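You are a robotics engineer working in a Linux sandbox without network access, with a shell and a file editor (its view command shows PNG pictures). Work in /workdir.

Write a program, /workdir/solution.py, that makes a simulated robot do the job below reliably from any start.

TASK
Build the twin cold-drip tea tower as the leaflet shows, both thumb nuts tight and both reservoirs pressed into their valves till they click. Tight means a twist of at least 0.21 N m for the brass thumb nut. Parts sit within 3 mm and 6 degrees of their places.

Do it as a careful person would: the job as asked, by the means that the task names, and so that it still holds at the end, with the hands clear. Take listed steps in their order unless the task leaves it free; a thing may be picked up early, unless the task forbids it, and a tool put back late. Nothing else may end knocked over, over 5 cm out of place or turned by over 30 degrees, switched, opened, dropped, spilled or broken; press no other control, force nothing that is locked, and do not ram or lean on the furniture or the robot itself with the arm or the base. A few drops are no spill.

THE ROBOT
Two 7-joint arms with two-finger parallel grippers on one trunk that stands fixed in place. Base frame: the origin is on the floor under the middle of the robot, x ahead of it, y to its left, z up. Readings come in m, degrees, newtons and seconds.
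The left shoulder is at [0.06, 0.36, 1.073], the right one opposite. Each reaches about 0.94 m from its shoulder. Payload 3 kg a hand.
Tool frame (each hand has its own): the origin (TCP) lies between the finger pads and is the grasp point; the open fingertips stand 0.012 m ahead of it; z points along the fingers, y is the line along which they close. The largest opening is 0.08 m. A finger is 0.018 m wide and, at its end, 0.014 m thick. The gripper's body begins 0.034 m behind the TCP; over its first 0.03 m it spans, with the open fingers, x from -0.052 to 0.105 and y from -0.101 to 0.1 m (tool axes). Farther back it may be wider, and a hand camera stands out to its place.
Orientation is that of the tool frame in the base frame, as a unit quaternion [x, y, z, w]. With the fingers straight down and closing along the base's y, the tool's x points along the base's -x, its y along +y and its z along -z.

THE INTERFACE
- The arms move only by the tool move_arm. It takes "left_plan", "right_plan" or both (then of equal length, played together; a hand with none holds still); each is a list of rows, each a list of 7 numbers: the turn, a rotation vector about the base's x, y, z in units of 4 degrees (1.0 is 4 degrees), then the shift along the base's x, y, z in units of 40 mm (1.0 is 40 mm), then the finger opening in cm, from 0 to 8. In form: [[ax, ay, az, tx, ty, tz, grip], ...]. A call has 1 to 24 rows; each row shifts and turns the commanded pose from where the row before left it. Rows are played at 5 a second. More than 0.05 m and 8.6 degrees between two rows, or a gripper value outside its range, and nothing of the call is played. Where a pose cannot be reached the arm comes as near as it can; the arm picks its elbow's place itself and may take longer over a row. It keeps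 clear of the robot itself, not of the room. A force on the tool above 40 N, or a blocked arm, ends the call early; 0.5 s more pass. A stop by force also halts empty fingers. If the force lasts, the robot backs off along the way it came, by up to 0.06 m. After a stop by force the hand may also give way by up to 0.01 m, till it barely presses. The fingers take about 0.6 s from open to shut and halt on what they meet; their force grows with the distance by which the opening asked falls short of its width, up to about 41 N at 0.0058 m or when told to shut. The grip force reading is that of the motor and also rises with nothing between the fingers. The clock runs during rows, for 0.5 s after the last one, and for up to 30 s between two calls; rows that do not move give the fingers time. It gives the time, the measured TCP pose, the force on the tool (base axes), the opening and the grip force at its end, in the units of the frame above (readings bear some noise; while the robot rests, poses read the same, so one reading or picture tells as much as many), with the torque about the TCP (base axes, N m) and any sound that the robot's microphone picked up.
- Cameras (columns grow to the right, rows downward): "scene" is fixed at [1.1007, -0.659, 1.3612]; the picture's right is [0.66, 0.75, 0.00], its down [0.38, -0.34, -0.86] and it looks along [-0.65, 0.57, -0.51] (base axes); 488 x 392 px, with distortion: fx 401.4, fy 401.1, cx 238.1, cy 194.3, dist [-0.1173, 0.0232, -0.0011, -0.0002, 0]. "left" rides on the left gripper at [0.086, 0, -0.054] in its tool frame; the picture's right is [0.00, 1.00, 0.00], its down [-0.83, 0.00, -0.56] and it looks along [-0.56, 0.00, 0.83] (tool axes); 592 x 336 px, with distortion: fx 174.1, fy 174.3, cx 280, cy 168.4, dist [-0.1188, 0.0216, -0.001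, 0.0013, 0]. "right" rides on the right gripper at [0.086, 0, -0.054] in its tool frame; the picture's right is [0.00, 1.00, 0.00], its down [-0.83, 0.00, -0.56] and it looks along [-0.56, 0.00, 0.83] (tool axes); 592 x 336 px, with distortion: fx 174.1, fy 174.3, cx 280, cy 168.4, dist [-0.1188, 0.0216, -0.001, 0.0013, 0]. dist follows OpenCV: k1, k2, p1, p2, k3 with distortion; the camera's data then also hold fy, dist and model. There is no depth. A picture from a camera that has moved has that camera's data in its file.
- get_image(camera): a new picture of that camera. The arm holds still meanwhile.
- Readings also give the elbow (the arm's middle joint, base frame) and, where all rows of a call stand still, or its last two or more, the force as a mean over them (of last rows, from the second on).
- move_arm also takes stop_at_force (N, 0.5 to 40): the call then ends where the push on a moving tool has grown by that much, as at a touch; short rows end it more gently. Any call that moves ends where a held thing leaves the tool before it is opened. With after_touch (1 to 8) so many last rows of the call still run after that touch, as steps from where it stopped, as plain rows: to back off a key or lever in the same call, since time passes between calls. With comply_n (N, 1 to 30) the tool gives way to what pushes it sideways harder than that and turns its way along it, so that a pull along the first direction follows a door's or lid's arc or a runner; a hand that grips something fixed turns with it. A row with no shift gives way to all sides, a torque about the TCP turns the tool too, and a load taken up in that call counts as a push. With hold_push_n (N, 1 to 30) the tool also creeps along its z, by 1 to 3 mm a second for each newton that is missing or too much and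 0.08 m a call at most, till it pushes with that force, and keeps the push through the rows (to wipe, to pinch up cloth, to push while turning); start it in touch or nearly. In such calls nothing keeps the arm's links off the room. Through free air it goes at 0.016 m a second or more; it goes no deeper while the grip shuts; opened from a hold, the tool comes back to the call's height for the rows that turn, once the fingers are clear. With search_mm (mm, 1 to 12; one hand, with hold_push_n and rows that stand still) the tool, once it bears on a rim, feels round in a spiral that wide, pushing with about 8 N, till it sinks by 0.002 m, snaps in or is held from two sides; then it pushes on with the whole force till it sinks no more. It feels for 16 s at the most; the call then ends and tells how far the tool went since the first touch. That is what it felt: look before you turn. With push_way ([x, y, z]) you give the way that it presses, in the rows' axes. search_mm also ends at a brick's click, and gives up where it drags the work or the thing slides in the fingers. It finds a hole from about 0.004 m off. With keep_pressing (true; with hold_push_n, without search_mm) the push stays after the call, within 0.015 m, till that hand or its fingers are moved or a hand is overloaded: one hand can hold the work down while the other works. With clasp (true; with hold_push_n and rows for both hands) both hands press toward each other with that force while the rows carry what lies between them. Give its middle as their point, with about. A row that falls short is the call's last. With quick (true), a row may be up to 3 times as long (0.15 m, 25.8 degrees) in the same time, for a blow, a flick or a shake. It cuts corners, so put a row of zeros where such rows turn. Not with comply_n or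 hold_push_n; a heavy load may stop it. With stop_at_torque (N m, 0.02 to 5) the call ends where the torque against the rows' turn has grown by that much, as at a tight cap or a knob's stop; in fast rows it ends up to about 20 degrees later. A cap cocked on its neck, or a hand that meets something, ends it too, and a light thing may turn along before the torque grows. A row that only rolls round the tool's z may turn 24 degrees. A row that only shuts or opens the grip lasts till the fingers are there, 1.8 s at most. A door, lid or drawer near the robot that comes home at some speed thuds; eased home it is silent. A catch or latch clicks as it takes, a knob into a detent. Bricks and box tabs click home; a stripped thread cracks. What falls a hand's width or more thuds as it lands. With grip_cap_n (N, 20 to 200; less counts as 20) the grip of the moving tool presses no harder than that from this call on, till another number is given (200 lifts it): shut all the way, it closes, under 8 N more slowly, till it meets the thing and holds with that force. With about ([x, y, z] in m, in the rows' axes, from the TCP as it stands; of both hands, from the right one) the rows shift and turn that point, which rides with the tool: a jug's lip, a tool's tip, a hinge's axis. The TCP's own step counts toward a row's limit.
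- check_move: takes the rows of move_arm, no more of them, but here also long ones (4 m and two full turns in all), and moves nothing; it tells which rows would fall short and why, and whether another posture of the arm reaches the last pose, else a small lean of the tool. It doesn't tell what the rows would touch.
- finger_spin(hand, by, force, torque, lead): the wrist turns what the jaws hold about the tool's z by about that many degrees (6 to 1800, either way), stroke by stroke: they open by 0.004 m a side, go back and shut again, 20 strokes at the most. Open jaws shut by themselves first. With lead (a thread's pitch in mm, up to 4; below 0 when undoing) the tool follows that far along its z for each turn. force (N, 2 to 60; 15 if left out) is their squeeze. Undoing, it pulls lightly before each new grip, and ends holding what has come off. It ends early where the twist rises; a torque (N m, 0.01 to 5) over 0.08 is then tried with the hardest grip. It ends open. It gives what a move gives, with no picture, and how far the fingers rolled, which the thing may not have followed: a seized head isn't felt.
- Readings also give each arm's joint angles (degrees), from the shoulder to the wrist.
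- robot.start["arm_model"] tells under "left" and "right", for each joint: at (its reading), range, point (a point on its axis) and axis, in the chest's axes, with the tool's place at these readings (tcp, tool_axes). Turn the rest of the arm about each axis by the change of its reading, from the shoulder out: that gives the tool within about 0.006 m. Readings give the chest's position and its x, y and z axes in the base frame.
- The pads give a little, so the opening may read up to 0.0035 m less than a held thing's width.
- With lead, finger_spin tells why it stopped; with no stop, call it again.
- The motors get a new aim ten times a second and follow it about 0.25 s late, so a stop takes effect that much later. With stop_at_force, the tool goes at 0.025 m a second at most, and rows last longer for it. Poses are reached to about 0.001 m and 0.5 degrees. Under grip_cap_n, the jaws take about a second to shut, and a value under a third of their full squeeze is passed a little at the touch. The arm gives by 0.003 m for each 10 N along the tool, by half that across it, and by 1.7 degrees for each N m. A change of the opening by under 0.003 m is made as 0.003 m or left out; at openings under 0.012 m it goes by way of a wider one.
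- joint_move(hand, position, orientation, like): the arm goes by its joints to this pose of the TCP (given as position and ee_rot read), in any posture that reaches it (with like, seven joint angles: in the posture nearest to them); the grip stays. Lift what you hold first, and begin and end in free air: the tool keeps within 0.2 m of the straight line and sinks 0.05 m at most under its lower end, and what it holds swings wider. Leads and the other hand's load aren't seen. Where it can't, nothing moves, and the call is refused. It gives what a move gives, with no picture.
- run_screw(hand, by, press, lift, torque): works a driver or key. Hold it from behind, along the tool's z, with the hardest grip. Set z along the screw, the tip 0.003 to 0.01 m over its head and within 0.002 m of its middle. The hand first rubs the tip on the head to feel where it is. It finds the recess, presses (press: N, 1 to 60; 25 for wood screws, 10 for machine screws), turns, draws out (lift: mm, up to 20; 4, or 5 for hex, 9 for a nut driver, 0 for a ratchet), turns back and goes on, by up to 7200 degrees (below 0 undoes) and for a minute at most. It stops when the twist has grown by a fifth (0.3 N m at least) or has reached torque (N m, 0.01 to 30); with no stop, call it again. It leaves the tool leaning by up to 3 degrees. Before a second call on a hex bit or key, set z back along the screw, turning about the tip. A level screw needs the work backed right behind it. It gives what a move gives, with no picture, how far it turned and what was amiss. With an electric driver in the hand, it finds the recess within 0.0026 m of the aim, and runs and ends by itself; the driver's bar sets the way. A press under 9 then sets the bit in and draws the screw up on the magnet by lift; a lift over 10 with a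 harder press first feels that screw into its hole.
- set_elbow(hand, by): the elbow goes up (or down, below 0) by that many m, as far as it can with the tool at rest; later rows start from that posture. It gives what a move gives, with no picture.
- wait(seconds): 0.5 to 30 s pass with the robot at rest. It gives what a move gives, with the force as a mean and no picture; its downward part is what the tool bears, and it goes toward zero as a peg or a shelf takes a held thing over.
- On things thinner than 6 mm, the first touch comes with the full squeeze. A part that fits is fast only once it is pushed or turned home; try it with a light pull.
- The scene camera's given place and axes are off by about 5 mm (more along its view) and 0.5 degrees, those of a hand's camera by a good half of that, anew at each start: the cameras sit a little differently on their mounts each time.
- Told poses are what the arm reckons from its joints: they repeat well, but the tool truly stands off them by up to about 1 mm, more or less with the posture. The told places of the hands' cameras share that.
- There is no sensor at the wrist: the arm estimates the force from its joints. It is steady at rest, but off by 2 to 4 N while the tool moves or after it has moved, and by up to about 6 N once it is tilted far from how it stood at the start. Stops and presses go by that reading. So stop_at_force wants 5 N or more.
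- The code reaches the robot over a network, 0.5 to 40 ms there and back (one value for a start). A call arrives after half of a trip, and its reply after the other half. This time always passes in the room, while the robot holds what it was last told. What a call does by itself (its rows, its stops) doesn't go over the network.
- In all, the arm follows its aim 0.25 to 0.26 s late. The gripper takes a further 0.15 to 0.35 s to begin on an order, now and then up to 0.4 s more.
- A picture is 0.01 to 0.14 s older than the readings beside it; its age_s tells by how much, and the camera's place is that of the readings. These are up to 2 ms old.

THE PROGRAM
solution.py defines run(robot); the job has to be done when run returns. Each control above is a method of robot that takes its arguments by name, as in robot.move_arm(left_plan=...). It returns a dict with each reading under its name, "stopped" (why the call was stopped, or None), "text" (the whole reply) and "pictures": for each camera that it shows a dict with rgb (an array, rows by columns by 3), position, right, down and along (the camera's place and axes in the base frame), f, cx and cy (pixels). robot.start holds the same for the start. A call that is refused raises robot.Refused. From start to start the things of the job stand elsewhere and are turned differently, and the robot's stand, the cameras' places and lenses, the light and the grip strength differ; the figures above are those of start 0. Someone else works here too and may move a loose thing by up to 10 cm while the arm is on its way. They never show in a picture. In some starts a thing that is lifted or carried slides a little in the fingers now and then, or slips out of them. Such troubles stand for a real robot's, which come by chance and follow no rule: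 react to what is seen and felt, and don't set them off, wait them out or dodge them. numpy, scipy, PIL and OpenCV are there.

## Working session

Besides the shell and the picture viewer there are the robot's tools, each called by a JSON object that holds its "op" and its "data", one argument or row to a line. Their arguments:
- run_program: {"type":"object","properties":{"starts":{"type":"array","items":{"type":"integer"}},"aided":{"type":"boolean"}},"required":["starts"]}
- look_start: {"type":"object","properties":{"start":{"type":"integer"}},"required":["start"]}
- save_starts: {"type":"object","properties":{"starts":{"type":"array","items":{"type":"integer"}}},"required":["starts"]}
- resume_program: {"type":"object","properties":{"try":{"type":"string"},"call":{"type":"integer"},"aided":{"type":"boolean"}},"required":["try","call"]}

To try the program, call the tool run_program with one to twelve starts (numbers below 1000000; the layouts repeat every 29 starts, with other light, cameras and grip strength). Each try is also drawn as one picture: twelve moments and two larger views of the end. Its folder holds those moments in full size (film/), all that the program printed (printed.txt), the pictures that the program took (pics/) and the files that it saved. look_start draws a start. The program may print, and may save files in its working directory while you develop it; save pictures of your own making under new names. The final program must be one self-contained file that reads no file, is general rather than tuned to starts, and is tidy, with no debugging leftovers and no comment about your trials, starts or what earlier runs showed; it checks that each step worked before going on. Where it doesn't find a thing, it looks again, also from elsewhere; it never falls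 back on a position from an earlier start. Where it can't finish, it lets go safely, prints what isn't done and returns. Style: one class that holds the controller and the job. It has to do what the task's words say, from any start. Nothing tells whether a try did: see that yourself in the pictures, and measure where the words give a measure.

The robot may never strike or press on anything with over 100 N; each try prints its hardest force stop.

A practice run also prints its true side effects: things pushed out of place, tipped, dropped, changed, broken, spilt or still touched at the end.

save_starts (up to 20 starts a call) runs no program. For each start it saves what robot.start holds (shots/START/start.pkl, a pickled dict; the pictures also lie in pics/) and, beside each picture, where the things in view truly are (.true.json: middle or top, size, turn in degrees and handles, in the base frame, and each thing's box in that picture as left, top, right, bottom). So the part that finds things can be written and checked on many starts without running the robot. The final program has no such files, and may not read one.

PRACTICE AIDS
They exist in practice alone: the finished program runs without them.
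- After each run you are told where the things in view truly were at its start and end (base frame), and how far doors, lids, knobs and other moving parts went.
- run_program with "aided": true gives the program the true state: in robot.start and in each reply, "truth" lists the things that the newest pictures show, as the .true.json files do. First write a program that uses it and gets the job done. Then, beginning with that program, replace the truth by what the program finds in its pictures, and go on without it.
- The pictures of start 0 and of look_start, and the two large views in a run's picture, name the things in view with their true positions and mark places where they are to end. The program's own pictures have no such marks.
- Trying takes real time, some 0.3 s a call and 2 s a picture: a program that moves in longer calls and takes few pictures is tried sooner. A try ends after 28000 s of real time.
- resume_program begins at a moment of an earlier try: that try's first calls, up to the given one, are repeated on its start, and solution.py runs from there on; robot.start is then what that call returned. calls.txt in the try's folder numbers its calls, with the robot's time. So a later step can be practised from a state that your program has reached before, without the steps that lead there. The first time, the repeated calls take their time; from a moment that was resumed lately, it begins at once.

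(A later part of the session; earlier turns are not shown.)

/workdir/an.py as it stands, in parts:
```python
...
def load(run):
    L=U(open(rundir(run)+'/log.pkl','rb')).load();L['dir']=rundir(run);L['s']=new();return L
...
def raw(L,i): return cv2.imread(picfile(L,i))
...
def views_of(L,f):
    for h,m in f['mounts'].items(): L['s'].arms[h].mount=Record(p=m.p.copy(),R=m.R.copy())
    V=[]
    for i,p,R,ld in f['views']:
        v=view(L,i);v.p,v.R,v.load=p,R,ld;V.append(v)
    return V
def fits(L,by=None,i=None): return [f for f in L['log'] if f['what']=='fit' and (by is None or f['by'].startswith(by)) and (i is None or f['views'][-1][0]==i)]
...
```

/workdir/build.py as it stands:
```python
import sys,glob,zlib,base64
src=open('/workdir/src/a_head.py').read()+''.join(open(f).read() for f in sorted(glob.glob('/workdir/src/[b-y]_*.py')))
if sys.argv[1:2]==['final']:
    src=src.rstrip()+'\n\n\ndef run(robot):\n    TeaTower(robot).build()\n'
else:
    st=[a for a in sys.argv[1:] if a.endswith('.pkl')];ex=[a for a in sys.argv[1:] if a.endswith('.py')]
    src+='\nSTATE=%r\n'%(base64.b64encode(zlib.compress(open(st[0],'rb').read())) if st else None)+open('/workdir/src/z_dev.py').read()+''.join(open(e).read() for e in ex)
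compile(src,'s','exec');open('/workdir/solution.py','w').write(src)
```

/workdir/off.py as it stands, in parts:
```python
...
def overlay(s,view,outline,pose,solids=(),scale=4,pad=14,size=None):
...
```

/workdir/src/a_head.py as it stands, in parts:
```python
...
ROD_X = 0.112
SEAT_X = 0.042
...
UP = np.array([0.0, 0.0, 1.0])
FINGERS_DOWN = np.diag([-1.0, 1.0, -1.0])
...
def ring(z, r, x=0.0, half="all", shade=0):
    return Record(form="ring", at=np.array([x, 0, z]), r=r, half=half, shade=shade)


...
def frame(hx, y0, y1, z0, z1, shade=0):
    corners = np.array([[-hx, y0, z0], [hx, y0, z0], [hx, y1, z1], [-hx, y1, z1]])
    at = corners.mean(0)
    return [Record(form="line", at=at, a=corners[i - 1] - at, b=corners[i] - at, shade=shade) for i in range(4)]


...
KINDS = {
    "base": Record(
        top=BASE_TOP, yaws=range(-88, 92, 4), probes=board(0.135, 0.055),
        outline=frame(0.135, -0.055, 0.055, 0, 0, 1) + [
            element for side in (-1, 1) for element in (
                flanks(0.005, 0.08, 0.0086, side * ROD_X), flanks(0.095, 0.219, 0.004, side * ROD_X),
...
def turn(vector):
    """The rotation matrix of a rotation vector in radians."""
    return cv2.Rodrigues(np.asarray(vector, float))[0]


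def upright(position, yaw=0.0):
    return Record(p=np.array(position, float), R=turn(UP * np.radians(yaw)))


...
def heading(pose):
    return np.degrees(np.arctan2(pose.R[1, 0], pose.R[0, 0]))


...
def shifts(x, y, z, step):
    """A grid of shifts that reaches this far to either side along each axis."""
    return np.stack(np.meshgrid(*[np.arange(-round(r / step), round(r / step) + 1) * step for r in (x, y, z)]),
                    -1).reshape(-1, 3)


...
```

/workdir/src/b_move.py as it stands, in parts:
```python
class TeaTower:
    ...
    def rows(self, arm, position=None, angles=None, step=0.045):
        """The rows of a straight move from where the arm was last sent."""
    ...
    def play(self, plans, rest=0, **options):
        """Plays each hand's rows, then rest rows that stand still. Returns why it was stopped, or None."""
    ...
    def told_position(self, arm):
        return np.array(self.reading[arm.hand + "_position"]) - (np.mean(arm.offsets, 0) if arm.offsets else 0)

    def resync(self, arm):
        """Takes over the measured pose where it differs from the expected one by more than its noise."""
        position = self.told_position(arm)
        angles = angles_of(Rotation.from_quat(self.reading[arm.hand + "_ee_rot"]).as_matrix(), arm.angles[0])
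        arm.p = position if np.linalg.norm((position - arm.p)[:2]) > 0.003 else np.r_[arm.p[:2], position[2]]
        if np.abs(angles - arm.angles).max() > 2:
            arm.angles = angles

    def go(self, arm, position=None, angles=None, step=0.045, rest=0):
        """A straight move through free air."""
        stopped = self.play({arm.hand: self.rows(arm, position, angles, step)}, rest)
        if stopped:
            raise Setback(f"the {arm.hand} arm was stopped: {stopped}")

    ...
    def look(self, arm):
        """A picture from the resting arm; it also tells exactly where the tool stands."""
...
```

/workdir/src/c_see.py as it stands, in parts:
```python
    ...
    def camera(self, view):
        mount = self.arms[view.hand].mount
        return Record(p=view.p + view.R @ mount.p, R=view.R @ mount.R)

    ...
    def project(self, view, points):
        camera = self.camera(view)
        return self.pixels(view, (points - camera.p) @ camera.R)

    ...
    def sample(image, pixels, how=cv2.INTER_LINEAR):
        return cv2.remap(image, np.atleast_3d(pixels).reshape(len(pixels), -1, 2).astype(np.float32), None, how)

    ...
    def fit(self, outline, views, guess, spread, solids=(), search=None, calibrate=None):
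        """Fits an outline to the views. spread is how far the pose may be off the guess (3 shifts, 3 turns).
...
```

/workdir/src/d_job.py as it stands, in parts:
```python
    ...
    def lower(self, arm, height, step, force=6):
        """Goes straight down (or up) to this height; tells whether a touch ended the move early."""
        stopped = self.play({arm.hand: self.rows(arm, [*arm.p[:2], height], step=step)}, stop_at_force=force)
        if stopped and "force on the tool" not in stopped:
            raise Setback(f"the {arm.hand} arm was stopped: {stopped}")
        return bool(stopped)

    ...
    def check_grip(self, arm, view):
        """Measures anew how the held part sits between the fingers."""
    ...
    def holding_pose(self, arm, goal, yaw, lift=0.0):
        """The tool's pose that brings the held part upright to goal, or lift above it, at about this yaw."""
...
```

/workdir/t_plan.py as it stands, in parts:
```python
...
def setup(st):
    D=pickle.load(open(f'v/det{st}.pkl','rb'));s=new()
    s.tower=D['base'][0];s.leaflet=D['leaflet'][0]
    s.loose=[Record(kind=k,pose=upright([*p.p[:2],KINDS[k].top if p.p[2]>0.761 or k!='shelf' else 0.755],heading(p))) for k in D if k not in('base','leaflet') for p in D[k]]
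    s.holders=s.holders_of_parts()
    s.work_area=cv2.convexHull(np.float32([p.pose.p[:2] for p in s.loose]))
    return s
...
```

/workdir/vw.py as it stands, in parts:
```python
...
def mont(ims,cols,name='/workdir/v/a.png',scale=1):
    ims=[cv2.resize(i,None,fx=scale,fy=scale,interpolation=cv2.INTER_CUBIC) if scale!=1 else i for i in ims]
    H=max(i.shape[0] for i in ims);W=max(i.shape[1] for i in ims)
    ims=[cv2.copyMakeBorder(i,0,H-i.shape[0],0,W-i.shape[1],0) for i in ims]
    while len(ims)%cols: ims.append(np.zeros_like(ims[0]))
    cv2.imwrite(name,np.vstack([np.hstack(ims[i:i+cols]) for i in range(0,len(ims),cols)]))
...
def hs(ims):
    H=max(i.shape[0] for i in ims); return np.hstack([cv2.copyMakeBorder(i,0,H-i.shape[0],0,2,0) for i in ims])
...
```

```bash
cd /workdir; head -3 runs/013_start0/printed.txt; cat > /tmp/a.py <<'E'
import sys; sys.path.insert(0,'/workdir')
from an import *
L=load('013')
ims=[raw(L,i) for i in (104,108,110,113,115)]
s=L['s']
for f in fits(L,'check_grip'):
    V=views_of(L,f)
    for roll in (-8,0,8):
        g=Record(p=f['guess'].p,R=turn([np.radians(roll),0,0])@FINGERS_DOWN*[[-1],[-1],[1]])
        r=s.fit(f['outline'],V,g,[.003,.003,.003,8,2,1],(),shifts(.003,.003,.003,.001))
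        print(V[0].id,roll,r.p*1000,Rotation.from_matrix(r.R@(FINGERS_DOWN*[[-1],[-1],[1]]).T).as_rotvec(degrees=True),r.quality,r.growth)
ims.append(cv2.resize(overlay(s,V[0],f['outline'],r,scale=2,pad=400),(592,336)))
mont(ims,2)
E
python /tmp/a.py
```

```text
TAKE #93 t124 real3 shelf left [556. 233. 766.] tilt 0 along 25 aside -5 roll 8 yaws -1 2 gaps [ 0.48 20.  ]
   take.locate  #98 p [555.7 233.8 766.7] d [-0.4  0.3  0.7] [ 0.   -0.01 -0.16] q1.00 n211
   take.locate  #100 p [555.2 234.1 766.7] d [-0.4  0.3 -0. ] [ 0.02 -0.04  0.04] q0.92 n436Traceback (most recent call last):
  File "/tmp/a.py", line 4, in <module>
    ims=[raw(L,i) for i in (104,108,110,113,115)]
         ~~~^^^^^
  File "/workdir/an.py", line 19, in raw
    def raw(L,i): return cv2.imread(picfile(L,i))
                                    ~~~~~~~^^^^^
  File "/workdir/an.py", line 18, in picfile
    return L['files'][i]
           ~~~~~~~~~~^^^
KeyError: 108
```

View /workdir/v/a.png

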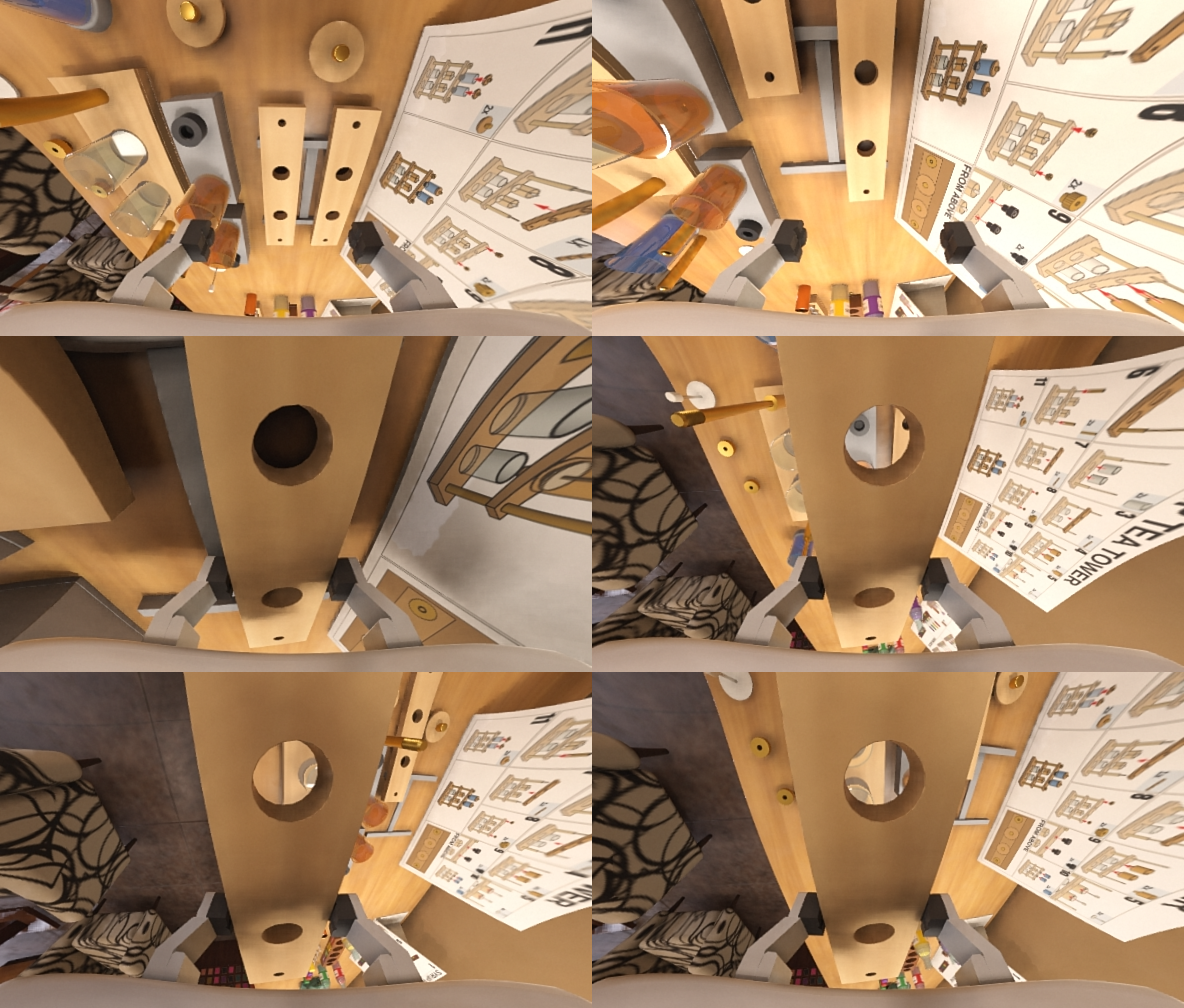

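```bash
cd /workdir; sed -i 's/ims=\[raw(L,i) for i in (104,108,110,113,115)\]/print(list(L["views"]));ims=[raw(L,i) for i in list(L["views"])[2:7]]/' /tmp/a.py; python /tmp/a.py
```

```text
[98, 100, 104, 109, 111, 113, 115, 118, 120]
104 -8 [25.47  2.46  0.86] [ 8.19 -0.08  1.06] 0.8529411764705882 [ 0.   -0.17  0.   -0.27  0.41  0.    0.99  0.  ]
104 0 [25.46  2.45  0.89] [ 8.12 -0.11  1.08] 0.8571428571428571 [ 0.   -0.17  0.   -0.24  0.41  0.    1.01  0.  ]
104 8 [25.54  2.5   0.83] [7.1  0.01 1.01] 0.6125 [ 0.   -0.    0.   -0.24  0.33  0.    0.74  0.  ]
115 -8 [24.98  2.07  1.19] [ 6.28 -0.52  1.11] 0.5957446808510638 [ 0.   -0.15  0.   -0.08  0.09  0.    0.55  0.  ]
115 0 [26.08  2.34 -0.13] [7.87 0.81 0.86] 0.773109243697479 [ 0.   -0.11  0.    0.01  0.54  0.    0.33  0.  ]
115 8 [23.57  2.13  3.79] [-5.06  0.08 -0.4 ] 0.3093220338983051 [ 0.    0.02  0.   -0.   -0.08  0.    0.03  0.  ]
118 -8 [26.03  2.32 -0.07] [7.96 0.74 0.86] 0.8200836820083682 [ 0.   -0.06  0.    0.1   0.54  0.    0.38  0.  ]
118 0 [25.24  2.48  0.99] [5.37 0.23 0.52] 0.5423728813559322 [ 0.   -0.08  0.   -0.18  0.11  0.    0.38  0.  ]
118 8 [25.58  2.44  0.36] [-0.51 -0.02  0.13] 0.38493723849372385 [ 0.    0.07  0.   -0.02 -0.    0.    0.15  0.  ]
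120 -8 [26.03  2.31 -0.11] [7.97 0.78 0.83] 0.7949790794979079 [ 0.   -0.09  0.    0.05  0.53  0.    0.32  0.  ]
120 0 [25.19  2.45  1.01] [5.43 0.18 0.53] 0.5232067510548524 [ 0.   -0.04  0.   -0.17  0.15  0.    0.35  0.  ]
120 8 [25.34  2.48  0.56] [-0.31 -0.04 -0.01] 0.3697478991596639 [ 0.    0.06  0.   -0.    0.07  0.    0.07  0.  ]
```

View /workdir/v/a.png

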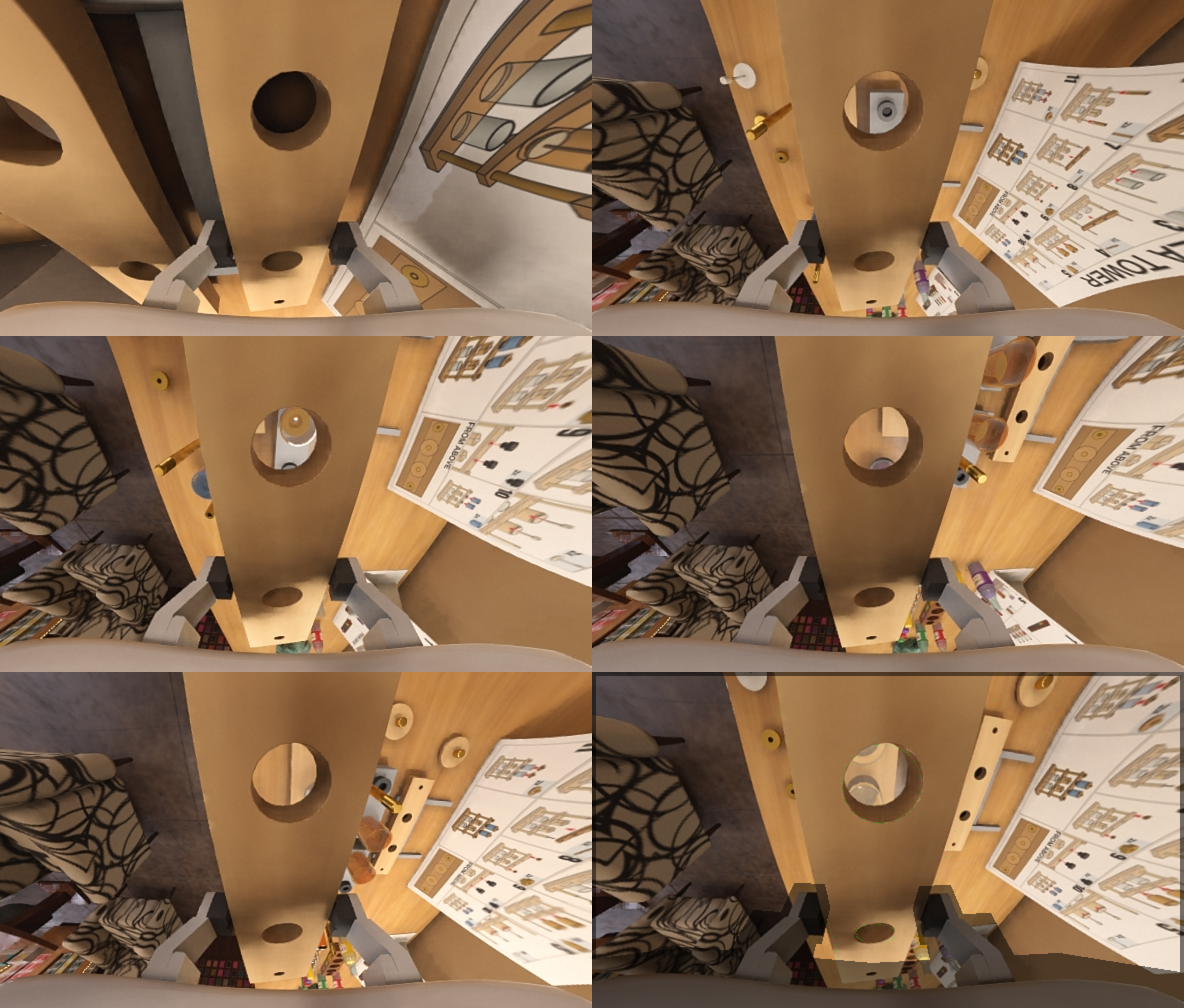

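```bash
cd /workdir; cat > /tmp/a.py <<'E'
import sys; sys.path.insert(0,'/workdir')
from an import *
L=load('013');s=L['s']
f=fits(L,'aim')[0];V=views_of(L,f);ims=[]
for v,x in zip(V,(-1,1,1,-1)):
    c=f['result'].p+f['result'].R[:,0]*x*ROD_X;e=s.camera(v).p;d=(c-e)*[1,1,0];d/=np.linalg.norm(d);u=np.cross(d,UP)
    X=c+np.arange(-.012,.012,.0001)[None,:,None]*u+np.arange(.008,-.05,-.0001)[:,None,None]*UP
    im=s.sample(v.image,s.project(v,X),cv2.INTER_CUBIC)[...,::-1].clip(0,255).astype(np.uint8).copy()
    for z in range(0,50,5): cv2.line(im,(0,80+z*10),(15,80+z*10),(0,255,0))
    for a in (80,160): cv2.line(im,(a,0),(a,30),(0,255,0));cv2.line(im,(a,550),(a,580),(0,255,0))
    ims.append(im)
cv2.imwrite('v/a.png',hs(ims))
print(f['result'].growth)
E
python /tmp/a.py
```

```text
[-0.37 -0.2  -0.18 -0.15]
```

View /workdir/v/a.png

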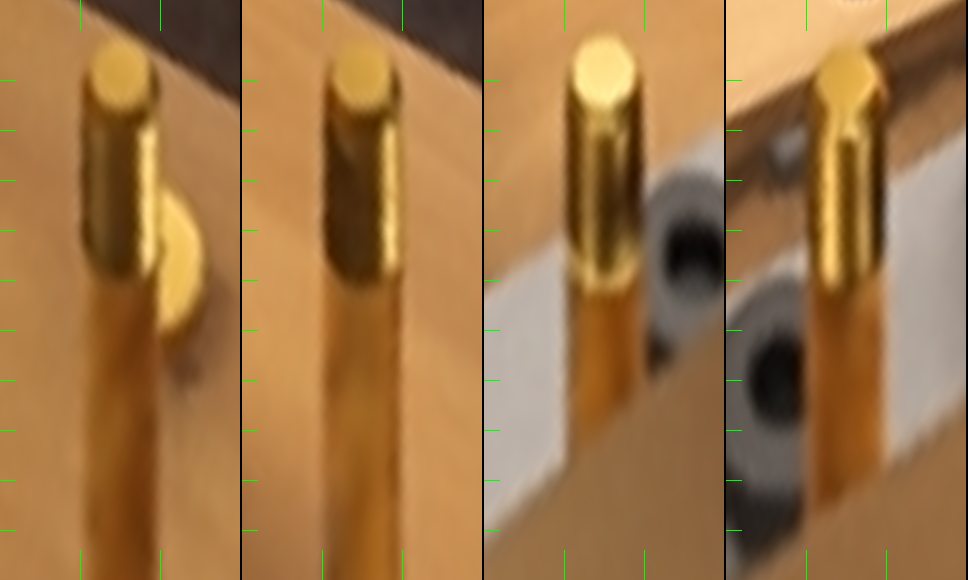

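```bash
cd /workdir; cat > /tmp/ex1.py <<'E'
def experiment(d,tag):
    arm=d.arms['left']
    d.go(arm,arm.p+0.003*UP,rest=2)
    v=d.look(arm)
    it=Record(**{**vars(v),'p':np.zeros(3),'R':np.eye(3),'load':[]})
    g=Record(p=np.array([.026,.0023,0]),R=turn([np.radians(8),0,0])@FINGERS_DOWN*[[1],[1],[1]])
    r=d.fit(KINDS['shelf'].outline,[it],Record(p=g.p,R=turn([np.radians(2),0,0])@arm.held.grip.R),[.002,.002,.002,3,2,1])
    arm.held.grip=Record(p=r.p,R=r.R)
    goal=upright([.5135,-.0583,.866],heading(d.tower)+0.09)
    home,angles=d.holding_pose(arm,goal,arm.angles[0]);print(home,angles,arm.p,arm.angles)
    for dx,dy,dw in [(0,0,0),(.5,0,0),(-.5,0,0),(0,.5,0),(0,-.5,0),(0,0,.3),(0,0,-.3),(1,0,0),(-1,0,0),(0,1,0),(0,-1,0),(0,0,.6),(0,0,-.6),(2,0,0),(-2,0,0),(0,2,0),(0,-2,0),(0,0,0)]:
        d.go(arm,[home[0]+dx/1e3,home[1]+dy/1e3,0.993],angles+[dw,0,0],rest=1)
        print(dx,dy,dw,d.reading['left_wrist_force'],d.reading['left_moment'],(d.told_position(arm)-home)[:2]*1000,end=' ')
        d.lower(arm,0.985,0.001)
        d.go(arm,[*arm.p[:2],0.993])
    d.look(arm);print(d.robot.truth)
E
python build.py runs/013_start0/state_124.pkl /tmp/ex1.py
```

```text
(no output)
```

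{"op": "resume_program", "data": {
  "try": "013_start0",
  "call": 124
}}

```text
start 0: the program ran to its end; ended at 237 s after 57 calls; force stops 0; side effects: tower shelf is still touched; picture: runs/014_start0/film.png
truly, at the start (base frame, m): tower base middle [0.512, -0.06, 0.865], turned 2.0 degrees; tower shelf middle [0.553, 0.146, 0.759], turned -1.0 degrees; glass beaker middle [0.308, -0.19, 0.773], turned 11.0 degrees; amber brew glass middle [0.53, 0.05, 0.791], turned 2.0 degrees; white filter middle [0.386, -0.223, 0.772], turned -7.0 degrees; brass spacer middle [0.689, -0.034, 0.786], turned 0.0 degrees; black drip valve middle [0.44, 0.048, 0.77], turned 2.0 degrees; wooden lid middle [0.333, 0.064, 0.754], turned -79.0 degrees; tower shelf middle [0.555, 0.232, 0.759], turned -1.0 degrees; glass beaker middle [0.673, -0.205, 0.773], turned -126.0 degrees; amber brew glass middle [0.623, 0.05, 0.791], turned -3.0 degrees; white filter middle [0.836, -0.026, 0.772], turned 119.0 degrees; brass spacer middle [0.783, -0.106, 0.786], turned -17.0 degrees; black drip valve middle [0.713, 0.046, 0.77], turned -3.0 degrees; wooden lid middle [0.371, 0.205, 0.754], turned -9.0 degrees; brass thumb nut middle [0.475, -0.206, 0.748], turned 32.0 degrees
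truly, at the end (base frame, m): tower base middle [0.512, -0.06, 0.865], turned 2.0 degrees; tower shelf middle [0.553, 0.146, 0.759], turned -1.0 degrees; glass beaker middle [0.471, -0.062, 0.794], turned 2.0 degrees; amber brew glass middle [0.53, 0.05, 0.791], turned 2.0 degrees; white filter middle [0.386, -0.223, 0.772], turned -7.0 degrees; brass spacer middle [0.689, -0.034, 0.786], turned 0.0 degrees; black drip valve middle [0.44, 0.048, 0.77], turned 2.0 degrees; wooden lid middle [0.333, 0.064, 0.754], turned -79.0 degrees; tower shelf middle [0.513, -0.06, 0.985], turned 2.0 degrees; glass beaker middle [0.554, -0.059, 0.794], turned 176.0 degrees; amber brew glass middle [0.623, 0.05, 0.791], turned -3.0 degrees; white filter middle [0.836, -0.026, 0.772], turned 119.0 degrees; brass spacer middle [0.783, -0.106, 0.786], turned -17.0 degrees; black drip valve middle [0.713, 0.046, 0.77], turned -3.0 degrees; wooden lid middle [0.371, 0.205, 0.754], turned -9.0 degrees; brass thumb nut middle [0.475, -0.206, 0.748], turned 32.0 degrees
3]    lower #128 993.0->985.0 at 989.2 TOUCH F [-0.7, 0.1, 3.6] M [0.06, -0.03, 0.09]
0.5 0 0 [-3.7, 1.1, 2.2] [-0.06, 0.07, -0.08] [0.09 0.33]    lower #131 993.0->985.0 at 989.0 TOUCH F [-1.2, 0.1, 2.6] M [-0.12, 0.06, 0.15]
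-0.5 0 0 [-2.0, 1.6, 1.6] [-0.17, -0.13, 0.0] [-0.01  0.43]    lower #134 993.0->985.0 at 989.2 TOUCH F [-1.2, 0.4, 2.6] M [-0.1, 0.11, -0.13]
0 0.5 0 [-0.3, 0.7, 0.6] [-0.04, -0.1, 0.04] [-0.01  0.43]    lower #137 993.0->985.0 at 989.2 TOUCH F [-0.5, 0.9, 2.8] M [0.05, 0.04, 0.2]
0 -0.5 0 [-3.6, 1.7, 1.1] [-0.12, -0.03, 0.22] [0.29 0.03]    lower #140 993.0->985.0 at 989.1 TOUCH F [-1.1, 1.4, 3.3] M [-0.14, -0.02, 0.17]
0 0 0.3 [-2.9, 1.0, 2.0] [-0.22, 0.07, -0.13] [-0.01  0.33]    lower #143 993.0->985.0 at 989.1 TOUCH F [-0.7, 1.0, 3.9] M [-0.16, 0.01, -0.02]
0 0 -0.3 [-1.9, -0.2, 3.9] [-0.1, 0.0, 0.24] [-0.11  0.13]    lower #146 993.0->985.0 at 989.2 TOUCH F [-1.8, 0.1, 5.3] M [0.03, -0.1, 0.18]
1 0 0 [-6.3, 0.8, 3.3] [-0.08, -0.13, 0.02] [ 0.09 -0.07]    lower #149 993.0->985.0 at 989.3 TOUCH F [-3.3, 0.8, 3.1] M [-0.19, -0.12, 0.03]
-1 0 0 [0.6, 0.5, 1.3] [-0.08, -0.08, 0.28] [-0.31  0.33]    lower #152 993.0->985.0 at 985.2  F [1.0, 0.5, 3.7] M [0.16, 0.32, -0.02]
0 1 0 [0.3, -1.9, 1.6] [0.07, 0.18, 0.05] [-0.01  1.13]    lower #155 993.0->985.0 at 989.1 TOUCH F [0.3, -0.1, 1.9] M [-0.02, 0.32, 0.11]
0 -1 0 [0.1, 0.8, 0.9] [0.11, 0.1, 0.1] [ 0.09 -0.47]    lower #158 993.0->985.0 at 989.0 TOUCH F [0.1, 1.8, 1.3] M [-0.13, -0.07, 0.11]
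0 0 0.6 [-2.1, -0.3, 0.5] [0.06, 0.09, 0.14] [0.09 0.13]    lower #161 993.0->985.0 at 989.1 TOUCH F [1.3, 1.5, 1.8] M [-0.07, 0.12, 0.2]
0 0 -0.6 [1.1, -0.1, -0.9] [-0.12, 0.18, 0.22] [-0.01  0.03]    lower #164 993.0->985.0 at 989.0 TOUCH F [1.1, -1.0, 1.3] M [0.09, 0.12, 0.27]
2 0 0 [-4.1, -1.3, 0.3] [0.16, 0.19, 0.0] [ 0.09 -0.07]    lower #167 993.0->985.0 at 989.1 TOUCH F [-3.8, 0.3, 1.9] M [0.13, 0.16, 0.14]
-2 0 0 [1.2, -2.1, -0.3] [0.07, -0.04, 0.22] [-1.21  0.73]    lower #170 993.0->985.0 at 985.5  F [0.6, 1.3, 2.5] M [-0.14, 0.31, 0.1]
0 2 0 [-0.7, -3.4, -0.1] [-0.08, 0.06, -0.16] [-0.01  1.03]    lower #173 993.0->985.0 at 989.1 TOUCH F [-1.3, -2.2, 2.3] M [0.04, 0.05, 0.21]
0 -2 0 [-0.5, 2.4, 1.9] [0.09, 0.27, 0.14] [-0.01 -0.67]    lower #176 993.0->985.0 at 988.9 TOUCH F [1.5, 1.7, 3.7] M [0.03, 0.19, 0.1]
0 0 0 [-0.9, 1.3, 2.4] [-0.22, 0.04, 0.11] [ 0.09 -0.27]    lower #179 993.0->985.0 at 988.9 TOUCH F [0.6, 1.2, 3.7] M [-0.12, 0.05, 0.12]
None
END #181 t237 real174 filled 2
```

```bash
cd /workdir; cat > /tmp/ex1.py <<'E'
def experiment(d,tag):
    arm=d.arms['left']
    d.go(arm,arm.p+0.003*UP,rest=2)
    v=d.look(arm)
    it=Record(**{**vars(v),'p':np.zeros(3),'R':np.eye(3),'load':[]})
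    g=Record(p=np.array([.026,.0023,0]),R=turn([np.radians(8),0,0])@FINGERS_DOWN*[[1],[1],[1]])
    r=d.fit(KINDS['shelf'].outline,[it],Record(p=g.p,R=turn([np.radians(2),0,0])@arm.held.grip.R),[.002,.002,.002,3,2,1])
    arm.held.grip=Record(p=r.p,R=r.R)
    goal=upright([.5135,-.0583,.866],heading(d.tower)+0.09)
    home,angles=d.holding_pose(arm,goal,arm.angles[0]);print(home,angles,arm.p,arm.angles)
    for mode,dx,dy,dw in [(0,0,0,0),(0,.5,1,0),(0,0,-1,.4),(0,-2,1.5,0),(0,0,0,-.6),(1,0,0,0),(1,.5,1,0),(1,0,-1,.4)]:
        d.go(arm,[home[0]+dx/1e3,home[1]+dy/1e3,0.993],angles+[dw,0,0],rest=1)
        print(mode,dx,dy,dw,end=' ')
        if d.lower(arm,0.985,0.001):
            if mode==0:
                c=arm.p-0.0015*UP;rows=[]
                for k in range(1,21):
                    r=min(0.0018,k*0.0003,(20-k)*0.0009);a=k*np.pi/4
                    rows+=d.rows(arm,c+[r*np.cos(a),r*np.sin(a),0])
                print(d.play({'left':rows}),d.told_position(arm)*1000,d.reading['left_wrist_force'])
                d.lower(arm,0.983,0.001)
            else:
                t=d.reading['t'];p=d.told_position(arm)
                print(d.play({'left':[]},2,hold_push_n=8,search_mm=3,push_way=[0,0,-1]),d.reading['t']-t,(d.told_position(arm)-p)*1000,d.reading['left_wrist_force'])
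                d.resync(arm)
        d.go(arm,[*arm.p[:2],0.993],step=0.01,rest=2)
        d.check_grip(arm,d.look(arm))
E
python build.py runs/013_start0/state_124.pkl /tmp/ex1.py
```

```text
(no output)
```

{"op": "resume_program", "data": {
  "try": "013_start0",
  "call": 124
}}

```text
start 0: the program ran to its end; ended at 253 s after 47 calls; force stops 0; side effects: tower shelf is still touched; picture: runs/015_start0/film.png
truly, at the start (base frame, m): tower base middle [0.512, -0.06, 0.865], turned 2.0 degrees; tower shelf middle [0.553, 0.146, 0.759], turned -1.0 degrees; glass beaker middle [0.308, -0.19, 0.773], turned 11.0 degrees; amber brew glass middle [0.53, 0.05, 0.791], turned 2.0 degrees; white filter middle [0.386, -0.223, 0.772], turned -7.0 degrees; brass spacer middle [0.689, -0.034, 0.786], turned 0.0 degrees; black drip valve middle [0.44, 0.048, 0.77], turned 2.0 degrees; wooden lid middle [0.333, 0.064, 0.754], turned -79.0 degrees; tower shelf middle [0.555, 0.232, 0.759], turned -1.0 degrees; glass beaker middle [0.673, -0.205, 0.773], turned -126.0 degrees; amber brew glass middle [0.623, 0.05, 0.791], turned -3.0 degrees; white filter middle [0.836, -0.026, 0.772], turned 119.0 degrees; brass spacer middle [0.783, -0.106, 0.786], turned -17.0 degrees; black drip valve middle [0.713, 0.046, 0.77], turned -3.0 degrees; wooden lid middle [0.371, 0.205, 0.754], turned -9.0 degrees; brass thumb nut middle [0.475, -0.206, 0.748], turned 32.0 degrees
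truly, at the end (base frame, m): tower base middle [0.513, -0.06, 0.865], turned 1.0 degrees; tower shelf middle [0.553, 0.146, 0.759], turned -1.0 degrees; glass beaker middle [0.471, -0.062, 0.794], turned 2.0 degrees; amber brew glass middle [0.53, 0.05, 0.791], turned 2.0 degrees; white filter middle [0.386, -0.223, 0.772], turned -7.0 degrees; brass spacer middle [0.689, -0.034, 0.786], turned 0.0 degrees; black drip valve middle [0.44, 0.048, 0.77], turned 2.0 degrees; wooden lid middle [0.333, 0.064, 0.754], turned -79.0 degrees; tower shelf middle [0.512, -0.06, 0.983], turned 1.0 degrees; glass beaker middle [0.554, -0.058, 0.794], turned 175.0 degrees; amber brew glass middle [0.623, 0.05, 0.791], turned -3.0 degrees; white filter middle [0.836, -0.026, 0.772], turned 119.0 degrees; brass spacer middle [0.783, -0.106, 0.786], turned -17.0 degrees; black drip valve middle [0.713, 0.046, 0.77], turned -3.0 degrees; wooden lid middle [0.371, 0.205, 0.754], turned -9.0 degrees; brass thumb nut middle [0.475, -0.206, 0.748], turned 32.0 degrees
3.0 at 989.3 TOUCH F [-3.9, 2.5, 5.6] M [-0.09, 0.04, 0.18]
   check_grip   #144 p [26.   2.  -0.8] d [ 0. -0. -0.] [-0.22 -0.07  0.03] q0.77 n186
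0 -2 1.5 0    lower #146 993.0->985.0 at 989.0 TOUCH F [0.2, 0.2, 2.8] M [-0.09, 0.37, 0.08]
None [538.58 -58.75 987.58] [1.0, -2.4, 1.7]
   lower #148 987.5->983.0 at 983.5  F [1.0, -0.2, 2.3] M [-0.21, 0.21, -0.06]
   check_grip   #150 p [26.   2.  -0.7] d [ 0.  -0.1  0. ] [-0.17 -0.22  0.01] q0.75 n180
0 0 0 -0.6    lower #152 993.0->985.0 at 988.9 TOUCH F [-0.3, 0.4, 3.5] M [-0.06, 0.03, -0.04]
None [539.28 -58.86 987.09] [-0.4, 0.9, 0.7]
   lower #154 987.4->983.0 at 983.1  F [-0.8, 0.9, 1.5] M [0.03, 0.1, 0.1]
   check_grip   #156 p [25.3  2.1 -0.5] d [-0.8  0.1  0.2] [-0.09  0.58 -0.01] q0.58 n139
1 0 0 0    lower #158 993.0->985.0 at 989.1 TOUCH F [-1.4, 2.1, 3.6] M [-0.07, -0.19, 0.09]
   #159 move_arm: the left tool went since the first touch: [-0.0001, -0.0004, -0.0732] | stopped in row 2 (left hand): it sank and bears again, or is held from two sides; the commanded pose is now the measured one
stopped in row 2 (left hand): it sank and bears again, or is held from two sides; the commanded pose is now the measured one 9.399999999999977 [ -0.2  -0.4 -73.2] [2.0, 0.6, 4.5]
   check_grip   #161 p [26.3  1.8 -0.2] d [ 1.  -0.3  0.3] [-1.06 -2.07 -0.05] q0.78 n183
1 0.5 1 0    lower #163 993.0->985.0 at 989.0 TOUCH F [-2.7, 0.4, 1.6] M [0.07, -0.09, -0.01]
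   #164 move_arm: the left tool went since the first touch: [-0.0012, 0.0002, -0.0063] | stopped in row 2 (left hand): it sank and bears again, or is held from two sides; the commanded pose is now the measured one
stopped in row 2 (left hand): it sank and bears again, or is held from two sides; the commanded pose is now the measured one 3.9000000000000057 [-1.1 -0.6 -6.3] [-2.0, 0.3, 3.2]
   check_grip   #166 p [27.8  1.8 -1.1] d [ 1.5  0.1 -0.9] [-0.56 -1.16 -0.04] q0.38 n88
1 0 -1 0.4    lower #168 993.0->985.0 at 993.4 TOUCH F [-6.5, 1.2, -1.2] M [0.07, 0.07, 0.11]
   #169 move_arm: the left tool went since the first touch: [0.0008, 0.0016, -0.0061] | stopped in row 2 (left hand): it sank and bears again, or is held from two sides; the commanded pose is now the measured one
stopped in row 2 (left hand): it sank and bears again, or is held from two sides; the commanded pose is now the measured one 5.5 [ 0.9  1.5 -5.9] [-2.5, 0.9, 2.3]
   check_grip   #171 p [27.8  1.7 -0.6] d [-0.  -0.1  0.4] [-0.33 -0.76 -0.29] q0.36 n83
END #171 t254 real178 filled 2
```

```bash
cd /workdir; cat runs/015_start0/printed.txt | cut -c1-330
```

```text
   experiment   #126 p [25.9  2.3 -0.4] d [-0.1 -0.  -0.4] [-1.03  0.83 -0.21] q0.80 n192
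[ 0.54 -0.06  0.87] [ 1.99 -1.47  7.94] [ 0.54 -0.06  0.99] [ 2.52 -0.79  7.27]
0 0 0 0    lower #128 993.0->985.0 at 989.2 TOUCH F [-0.9, 0.1, 3.6] M [0.07, 0.11, 0.23]
None [539.4  -59.33 987.38] [-3.7, 1.4, 2.1]
   lower #130 987.7->983.0 at 983.2  F [-2.5, 0.3, 1.9] M [-0.2, -0.14, 0.13]
   check_grip   #132 p [25.3  2.4 -0.2] d [-0.7  0.1  0.2] [-0.1   0.38  0.01] q0.56 n135
0 0.5 1 0    lower #134 993.0->985.0 at 989.4 TOUCH F [-1.8, 1.9, 1.6] M [-0.24, 0.0, 0.04]
None [539.8  -58.74 989.28] [-2.3, 0.5, 5.4]
   lower #136 987.9->983.0 at 989.3 TOUCH F [-0.6, 1.3, 3.1] M [-0.06, -0.02, 0.23]
   check_grip   #138 p [25.9  2.  -0.7] d [ 0.7 -0.3 -0.5] [-0.28  0.03 -0.35] q0.76 n185
0 0 -1 0.4    lower #140 993.0->985.0 at 989.4 TOUCH F [-2.0, -0.2, 2.3] M [0.06, 0.11, 0.16]
None [539.9  -59.74 989.28] [-3.9, 2.9, 7.3]
   lower #142 987.9->983.0 at 989.3 TOUCH F [-3.9, 2.5, 5.6] M [-0.09, 0.04, 0.18]
   check_grip   #144 p [26.   2.  -0.8] d [ 0. -0. -0.] [-0.22 -0.07  0.03] q0.77 n186
0 -2 1.5 0    lower #146 993.0->985.0 at 989.0 TOUCH F [0.2, 0.2, 2.8] M [-0.09, 0.37, 0.08]
None [538.58 -58.75 987.58] [1.0, -2.4, 1.7]
   lower #148 987.5->983.0 at 983.5  F [1.0, -0.2, 2.3] M [-0.21, 0.21, -0.06]
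   check_grip   #150 p [26.   2.  -0.7] d [ 0.  -0.1  0. ] [-0.17 -0.22  0.01] q0.75 n180
0 0 0 -0.6    lower #152 993.0->985.0 at 988.9 TOUCH F [-0.3, 0.4, 3.5] M [-0.06, 0.03, -0.04]
None [539.28 -58.86 987.09] [-0.4, 0.9, 0.7]
   lower #154 987.4->983.0 at 983.1  F [-0.8, 0.9, 1.5] M [0.03, 0.1, 0.1]
   check_grip   #156 p [25.3  2.1 -0.5] d [-0.8  0.1  0.2] [-0.09  0.58 -0.01] q0.58 n139
1 0 0 0    lower #158 993.0->985.0 at 989.1 TOUCH F [-1.4, 2.1, 3.6] M [-0.07, -0.19, 0.09]
   #159 move_arm: the left tool went since the first touch: [-0.0001, -0.0004, -0.0732] | stopped in row 2 (left hand): it sank and bears again, or is held from two sides; the commanded pose is now the measured one
stopped in row 2 (left hand): it sank and bears again, or is held from two sides; the commanded pose is now the measured one 9.399999999999977 [ -0.2  -0.4 -73.2] [2.0, 0.6, 4.5]
   check_grip   #161 p [26.3  1.8 -0.2] d [ 1.  -0.3  0.3] [-1.06 -2.07 -0.05] q0.78 n183
1 0.5 1 0    lower #163 993.0->985.0 at 989.0 TOUCH F [-2.7, 0.4, 1.6] M [0.07, -0.09, -0.01]
   #164 move_arm: the left tool went since the first touch: [-0.0012, 0.0002, -0.0063] | stopped in row 2 (left hand): it sank and bears again, or is held from two sides; the commanded pose is now the measured one
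stopped in row 2 (left hand): it sank and bears again, or is held from two sides; the commanded pose is now the measured one 3.9000000000000057 [-1.1 -0.6 -6.3] [-2.0, 0.3, 3.2]
   check_grip   #166 p [27.8  1.8 -1.1] d [ 1.5  0.1 -0.9] [-0.56 -1.16 -0.04] q0.38 n88
1 0 -1 0.4    lower #168 993.0->985.0 at 993.4 TOUCH F [-6.5, 1.2, -1.2] M [0.07, 0.07, 0.11]
   #169 move_arm: the left tool went since the first touch: [0.0008, 0.0016, -0.0061] | stopped in row 2 (left hand): it sank and bears again, or is held from two sides; the commanded pose is now the measured one
stopped in row 2 (left hand): it sank and bears again, or is held from two sides; the commanded pose is now the measured one 5.5 [ 0.9  1.5 -5.9] [-2.5, 0.9, 2.3]
   check_grip   #171 p [27.8  1.7 -0.6] d [-0.  -0.1  0.4] [-0.33 -0.76 -0.29] q0.36 n83
END #171 t254 real178 filled 2
```

```bash
cd /workdir; cat > /tmp/a.py <<'E'
import sys; sys.path.insert(0,'/workdir')
from an import *
L=load('015');s=L['s']
ims=[]
def out(r=.0115,rb=.0115,x=SEAT_X): return frame(0.13,-0.026,0.026,0,0)+[e for sd in(-1,1) for e in (ring(0,r,sd*x),ring(-.015,rb,sd*x,'far'),ring(0,.0048,sd*ROD_X))]
for f in fits(L,'check_grip'):
    V=views_of(L,f)
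    o=out()
    r=f['guess']
    for k in range(2): r=s.fit(o,V,r,[.003,.003,.003,3,3,1],(),shifts(.002,.001,.002,.0005) if k==0 else None)
    print(V[0].id,r.p*1000,Rotation.from_matrix(r.R@(FINGERS_DOWN*[[-1],[-1],[1]]).T).as_rotvec(degrees=True),round(r.quality,2),r.growth,r.sigma[:6]*np.repeat([1000,57],3))
    if V[0].id in(132,171): ims.append(overlay(s,V[0],o,r,scale=3))
cv2.imwrite('v/a.png',hs(ims))
E
python /tmp/a.py
```

```text
132 [24.72  2.2   0.21] [  -2.56   12.55 -179.13] 0.64 [ 0.   -0.05  0.    0.09  0.28  0.63  0.    0.41 -0.13  0.  ] [0.07 0.07 0.09 0.32 0.08 0.06]
138 [25.46  2.27 -0.11] [  -1.95   13.59 -179.22] 0.65 [ 0.   -0.08  0.   -0.19  0.78  0.33  0.    0.33 -0.02  0.  ] [0.06 0.06 0.12 0.26 0.11 0.07]
144 [25.34  2.18  0.27] [  -1.26   11.71 -179.17] 0.77 [ 0.   -0.08  0.   -0.23  1.    1.18  0.    0.39 -0.01  0.  ] [0.05 0.05 0.1  0.24 0.09 0.06]
150 [25.76  2.04 -0.54] [  -2.35   11.32 -179.3 ] 0.66 [ 0.   -0.11  0.   -0.01  0.11  0.15  0.    0.52 -0.02  0.  ] [0.06 0.05 0.13 0.25 0.13 0.06]
156 [25.17  1.87 -0.44] [  -3.13   10.62 -179.63] 0.75 [ 0.   -0.17  0.   -0.32  0.93  1.3   0.    0.36 -0.02  0.  ] [0.05 0.06 0.1  0.23 0.09 0.07]
161 [25.66  1.78  0.61] [   1.09    8.62 -179.42] 0.68 [ 0.   -0.08  0.   -0.19  0.62  0.87  0.    0.48  0.22  0.  ] [0.07 0.06 0.16 0.27 0.16 0.07]
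166 [25.94  1.38  1.79] [   5.1     4.41 -179.58] 0.65 [ 0.   -0.01  0.   -0.15  0.39  0.63  0.    0.59  0.11  0.  ] [0.05 0.06 0.13 0.26 0.13 0.07]
171 [25.99  1.35  2.  ] [ -6.08  -4.61 179.79] 0.58 [0.   0.03 0.   0.02 0.13 0.48 0.   0.4  0.   0.  ] [0.05 0.07 0.15 0.27 0.14 0.08]
```

View /workdir/v/a.png

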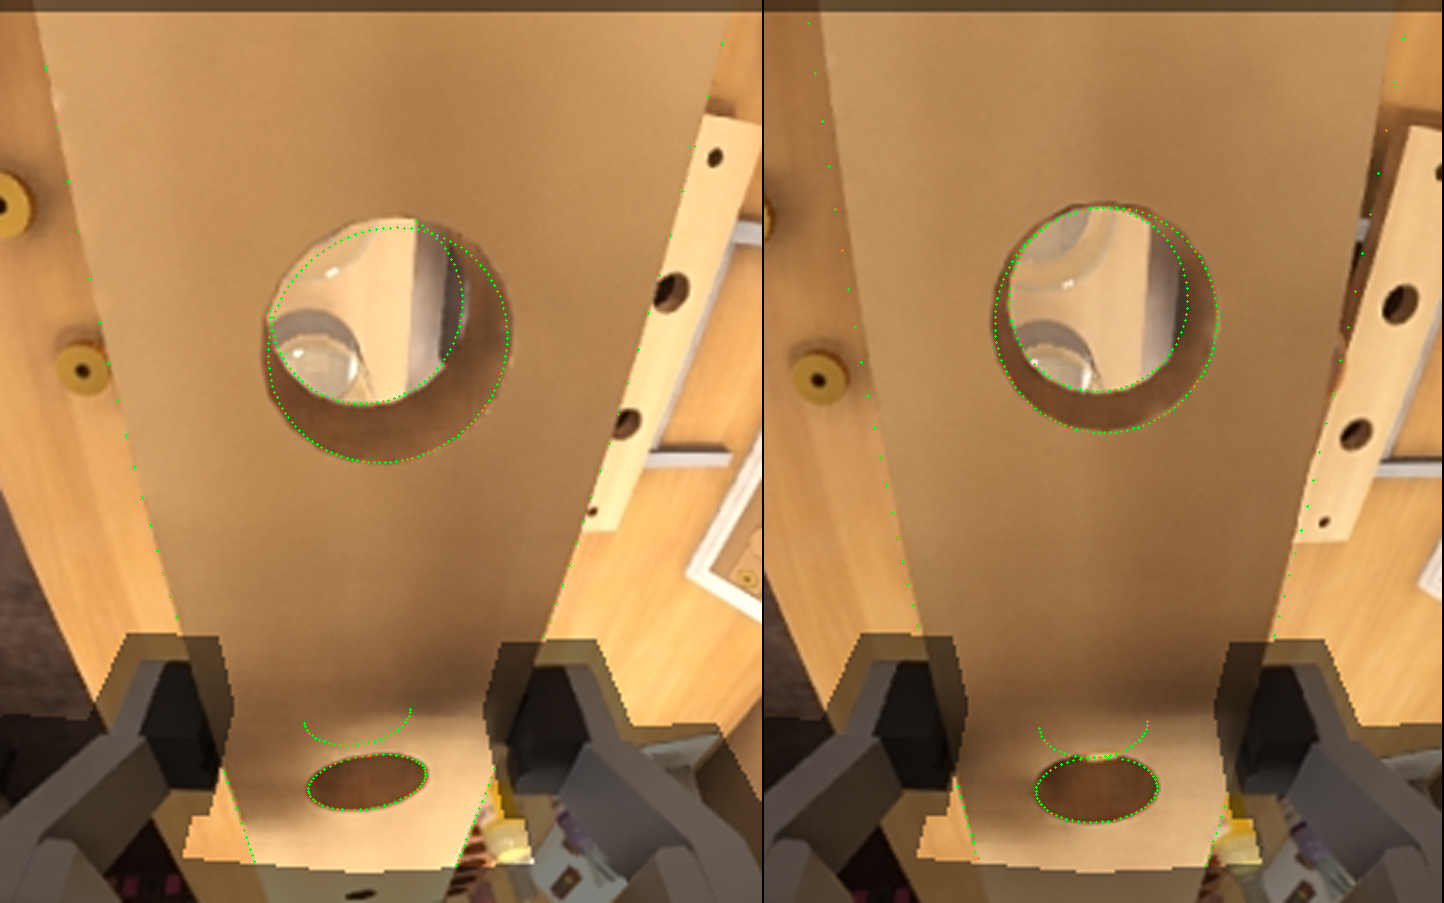

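```bash
cd /workdir; cat > /tmp/a.py <<'E'
import sys; sys.path.insert(0,'/workdir')
from an import *
import t_plan
L=load('012');s=L['s']
def out(r=.0115,x=SEAT_X,r2=.0048): return frame(0.13,-0.026,0.026,0,0)+[e for sd in(-1,1) for e in (ring(0,r,sd*x),ring(0,r2,sd*ROD_X))]
for i in (100,120):
  f=fits(L,None,i)[0];V=views_of(L,f)[-1:]
  for r,x in ((.0115,.042),(.012,.042),(.0125,.042),(.012,.0415),(.012,.0425)):
    p=s.fit(out(r,x),V,f['result'],[.003,.003,.003,1,1,1]);print(i,r,x,p.p*1000,round(p.quality,2),p.growth)
f=fits(L,None,110)[0];V=views_of(L,f)
for r,x in ((.0115,.042),(.012,.042),(.0125,.042),(.012,.0415),(.012,.0425)):
    p=s.fit(out(r,x),V,f['result'],[.003,.003,.003,1,1,1]);print(110,r,x,p.p*1000,round(p.quality,2),p.growth)
t=t_plan.setup(0);print(t.leaflet.p,heading(t.leaflet),[(p.kind,p.pose.p) for p in t.loose if p.kind in('shelf','brew glass')])
E
python /tmp/a.py
```

```text
100 0.0115 0.042 [554.   147.9  766.44] 0.97 [ 0.04 -0.04  0.    0.12  0.21 -0.24 -0.05  0.  ]
100 0.012 0.042 [554.04 147.9  766.45] 0.97 [ 0.06 -0.03  0.    0.1  -0.17 -0.24 -0.28  0.  ]
100 0.0125 0.042 [554.08 147.93 766.45] 0.98 [ 0.09 -0.01  0.    0.09 -0.56 -0.23 -0.49  0.  ]
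100 0.012 0.0415 [554.27 147.92 766.26] 0.98 [ 0.05  0.06  0.    0.18 -0.13 -0.22 -0.27  0.  ]
100 0.012 0.0425 [553.67 147.91 766.71] 0.97 [ 0.06 -0.12  0.    0.02 -0.2  -0.25 -0.26  0.  ]
120 0.0115 0.042 [555.53 233.63 766.77] 0.97 [ 0.   -0.    0.07 -0.12  0.65  0.    0.32 -0.25]
120 0.012 0.042 [555.61 233.66 766.68] 0.97 [ 0.    0.05  0.06 -0.1  -0.25  0.   -0.17 -0.25]
120 0.0125 0.042 [555.7  233.7  766.58] 0.97 [ 0.    0.11  0.05 -0.08 -1.16  0.   -0.64 -0.24]
120 0.012 0.0415 [555.03 233.53 767.41] 0.95 [ 0.   -0.26 -0.38 -0.27 -0.4   0.   -0.3   0.02]
120 0.012 0.0425 [556.19 233.81 765.96] 0.95 [ 0.    0.35  0.48  0.11 -0.08  0.   -0.07 -0.05]
110 0.0115 0.042 [-95.2    0.76  -0.32] 0.88 [ 0.2  -0.11  0.   -0.11  0.26 -0.36  0.    0.  ]
110 0.012 0.042 [-95.34   0.78  -0.27] 0.89 [ 0.24 -0.07  0.   -0.07 -0.17 -0.35  0.    0.  ]
110 0.0125 0.042 [-95.43   0.77  -0.24] 0.89 [ 0.26 -0.04  0.   -0.04 -0.57 -0.34  0.    0.  ]
110 0.012 0.0415 [-95.25   0.77  -0.01] 0.88 [ 0.24 -0.04  0.   -0.01 -0.12 -0.35  0.    0.  ]
110 0.012 0.0425 [-95.4    0.79  -0.54] 0.88 [ 0.22 -0.11  0.   -0.12 -0.23 -0.35  0.    0.  ]
[0.55 0.3  0.74] -1.9128023855764174 [('shelf', array([0.55, 0.23, 0.77])), ('shelf', array([0.55, 0.14, 0.77])), ('brew glass', array([0.53, 0.05, 0.83])), ('brew glass', array([0.62, 0.05, 0.83]))]
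```

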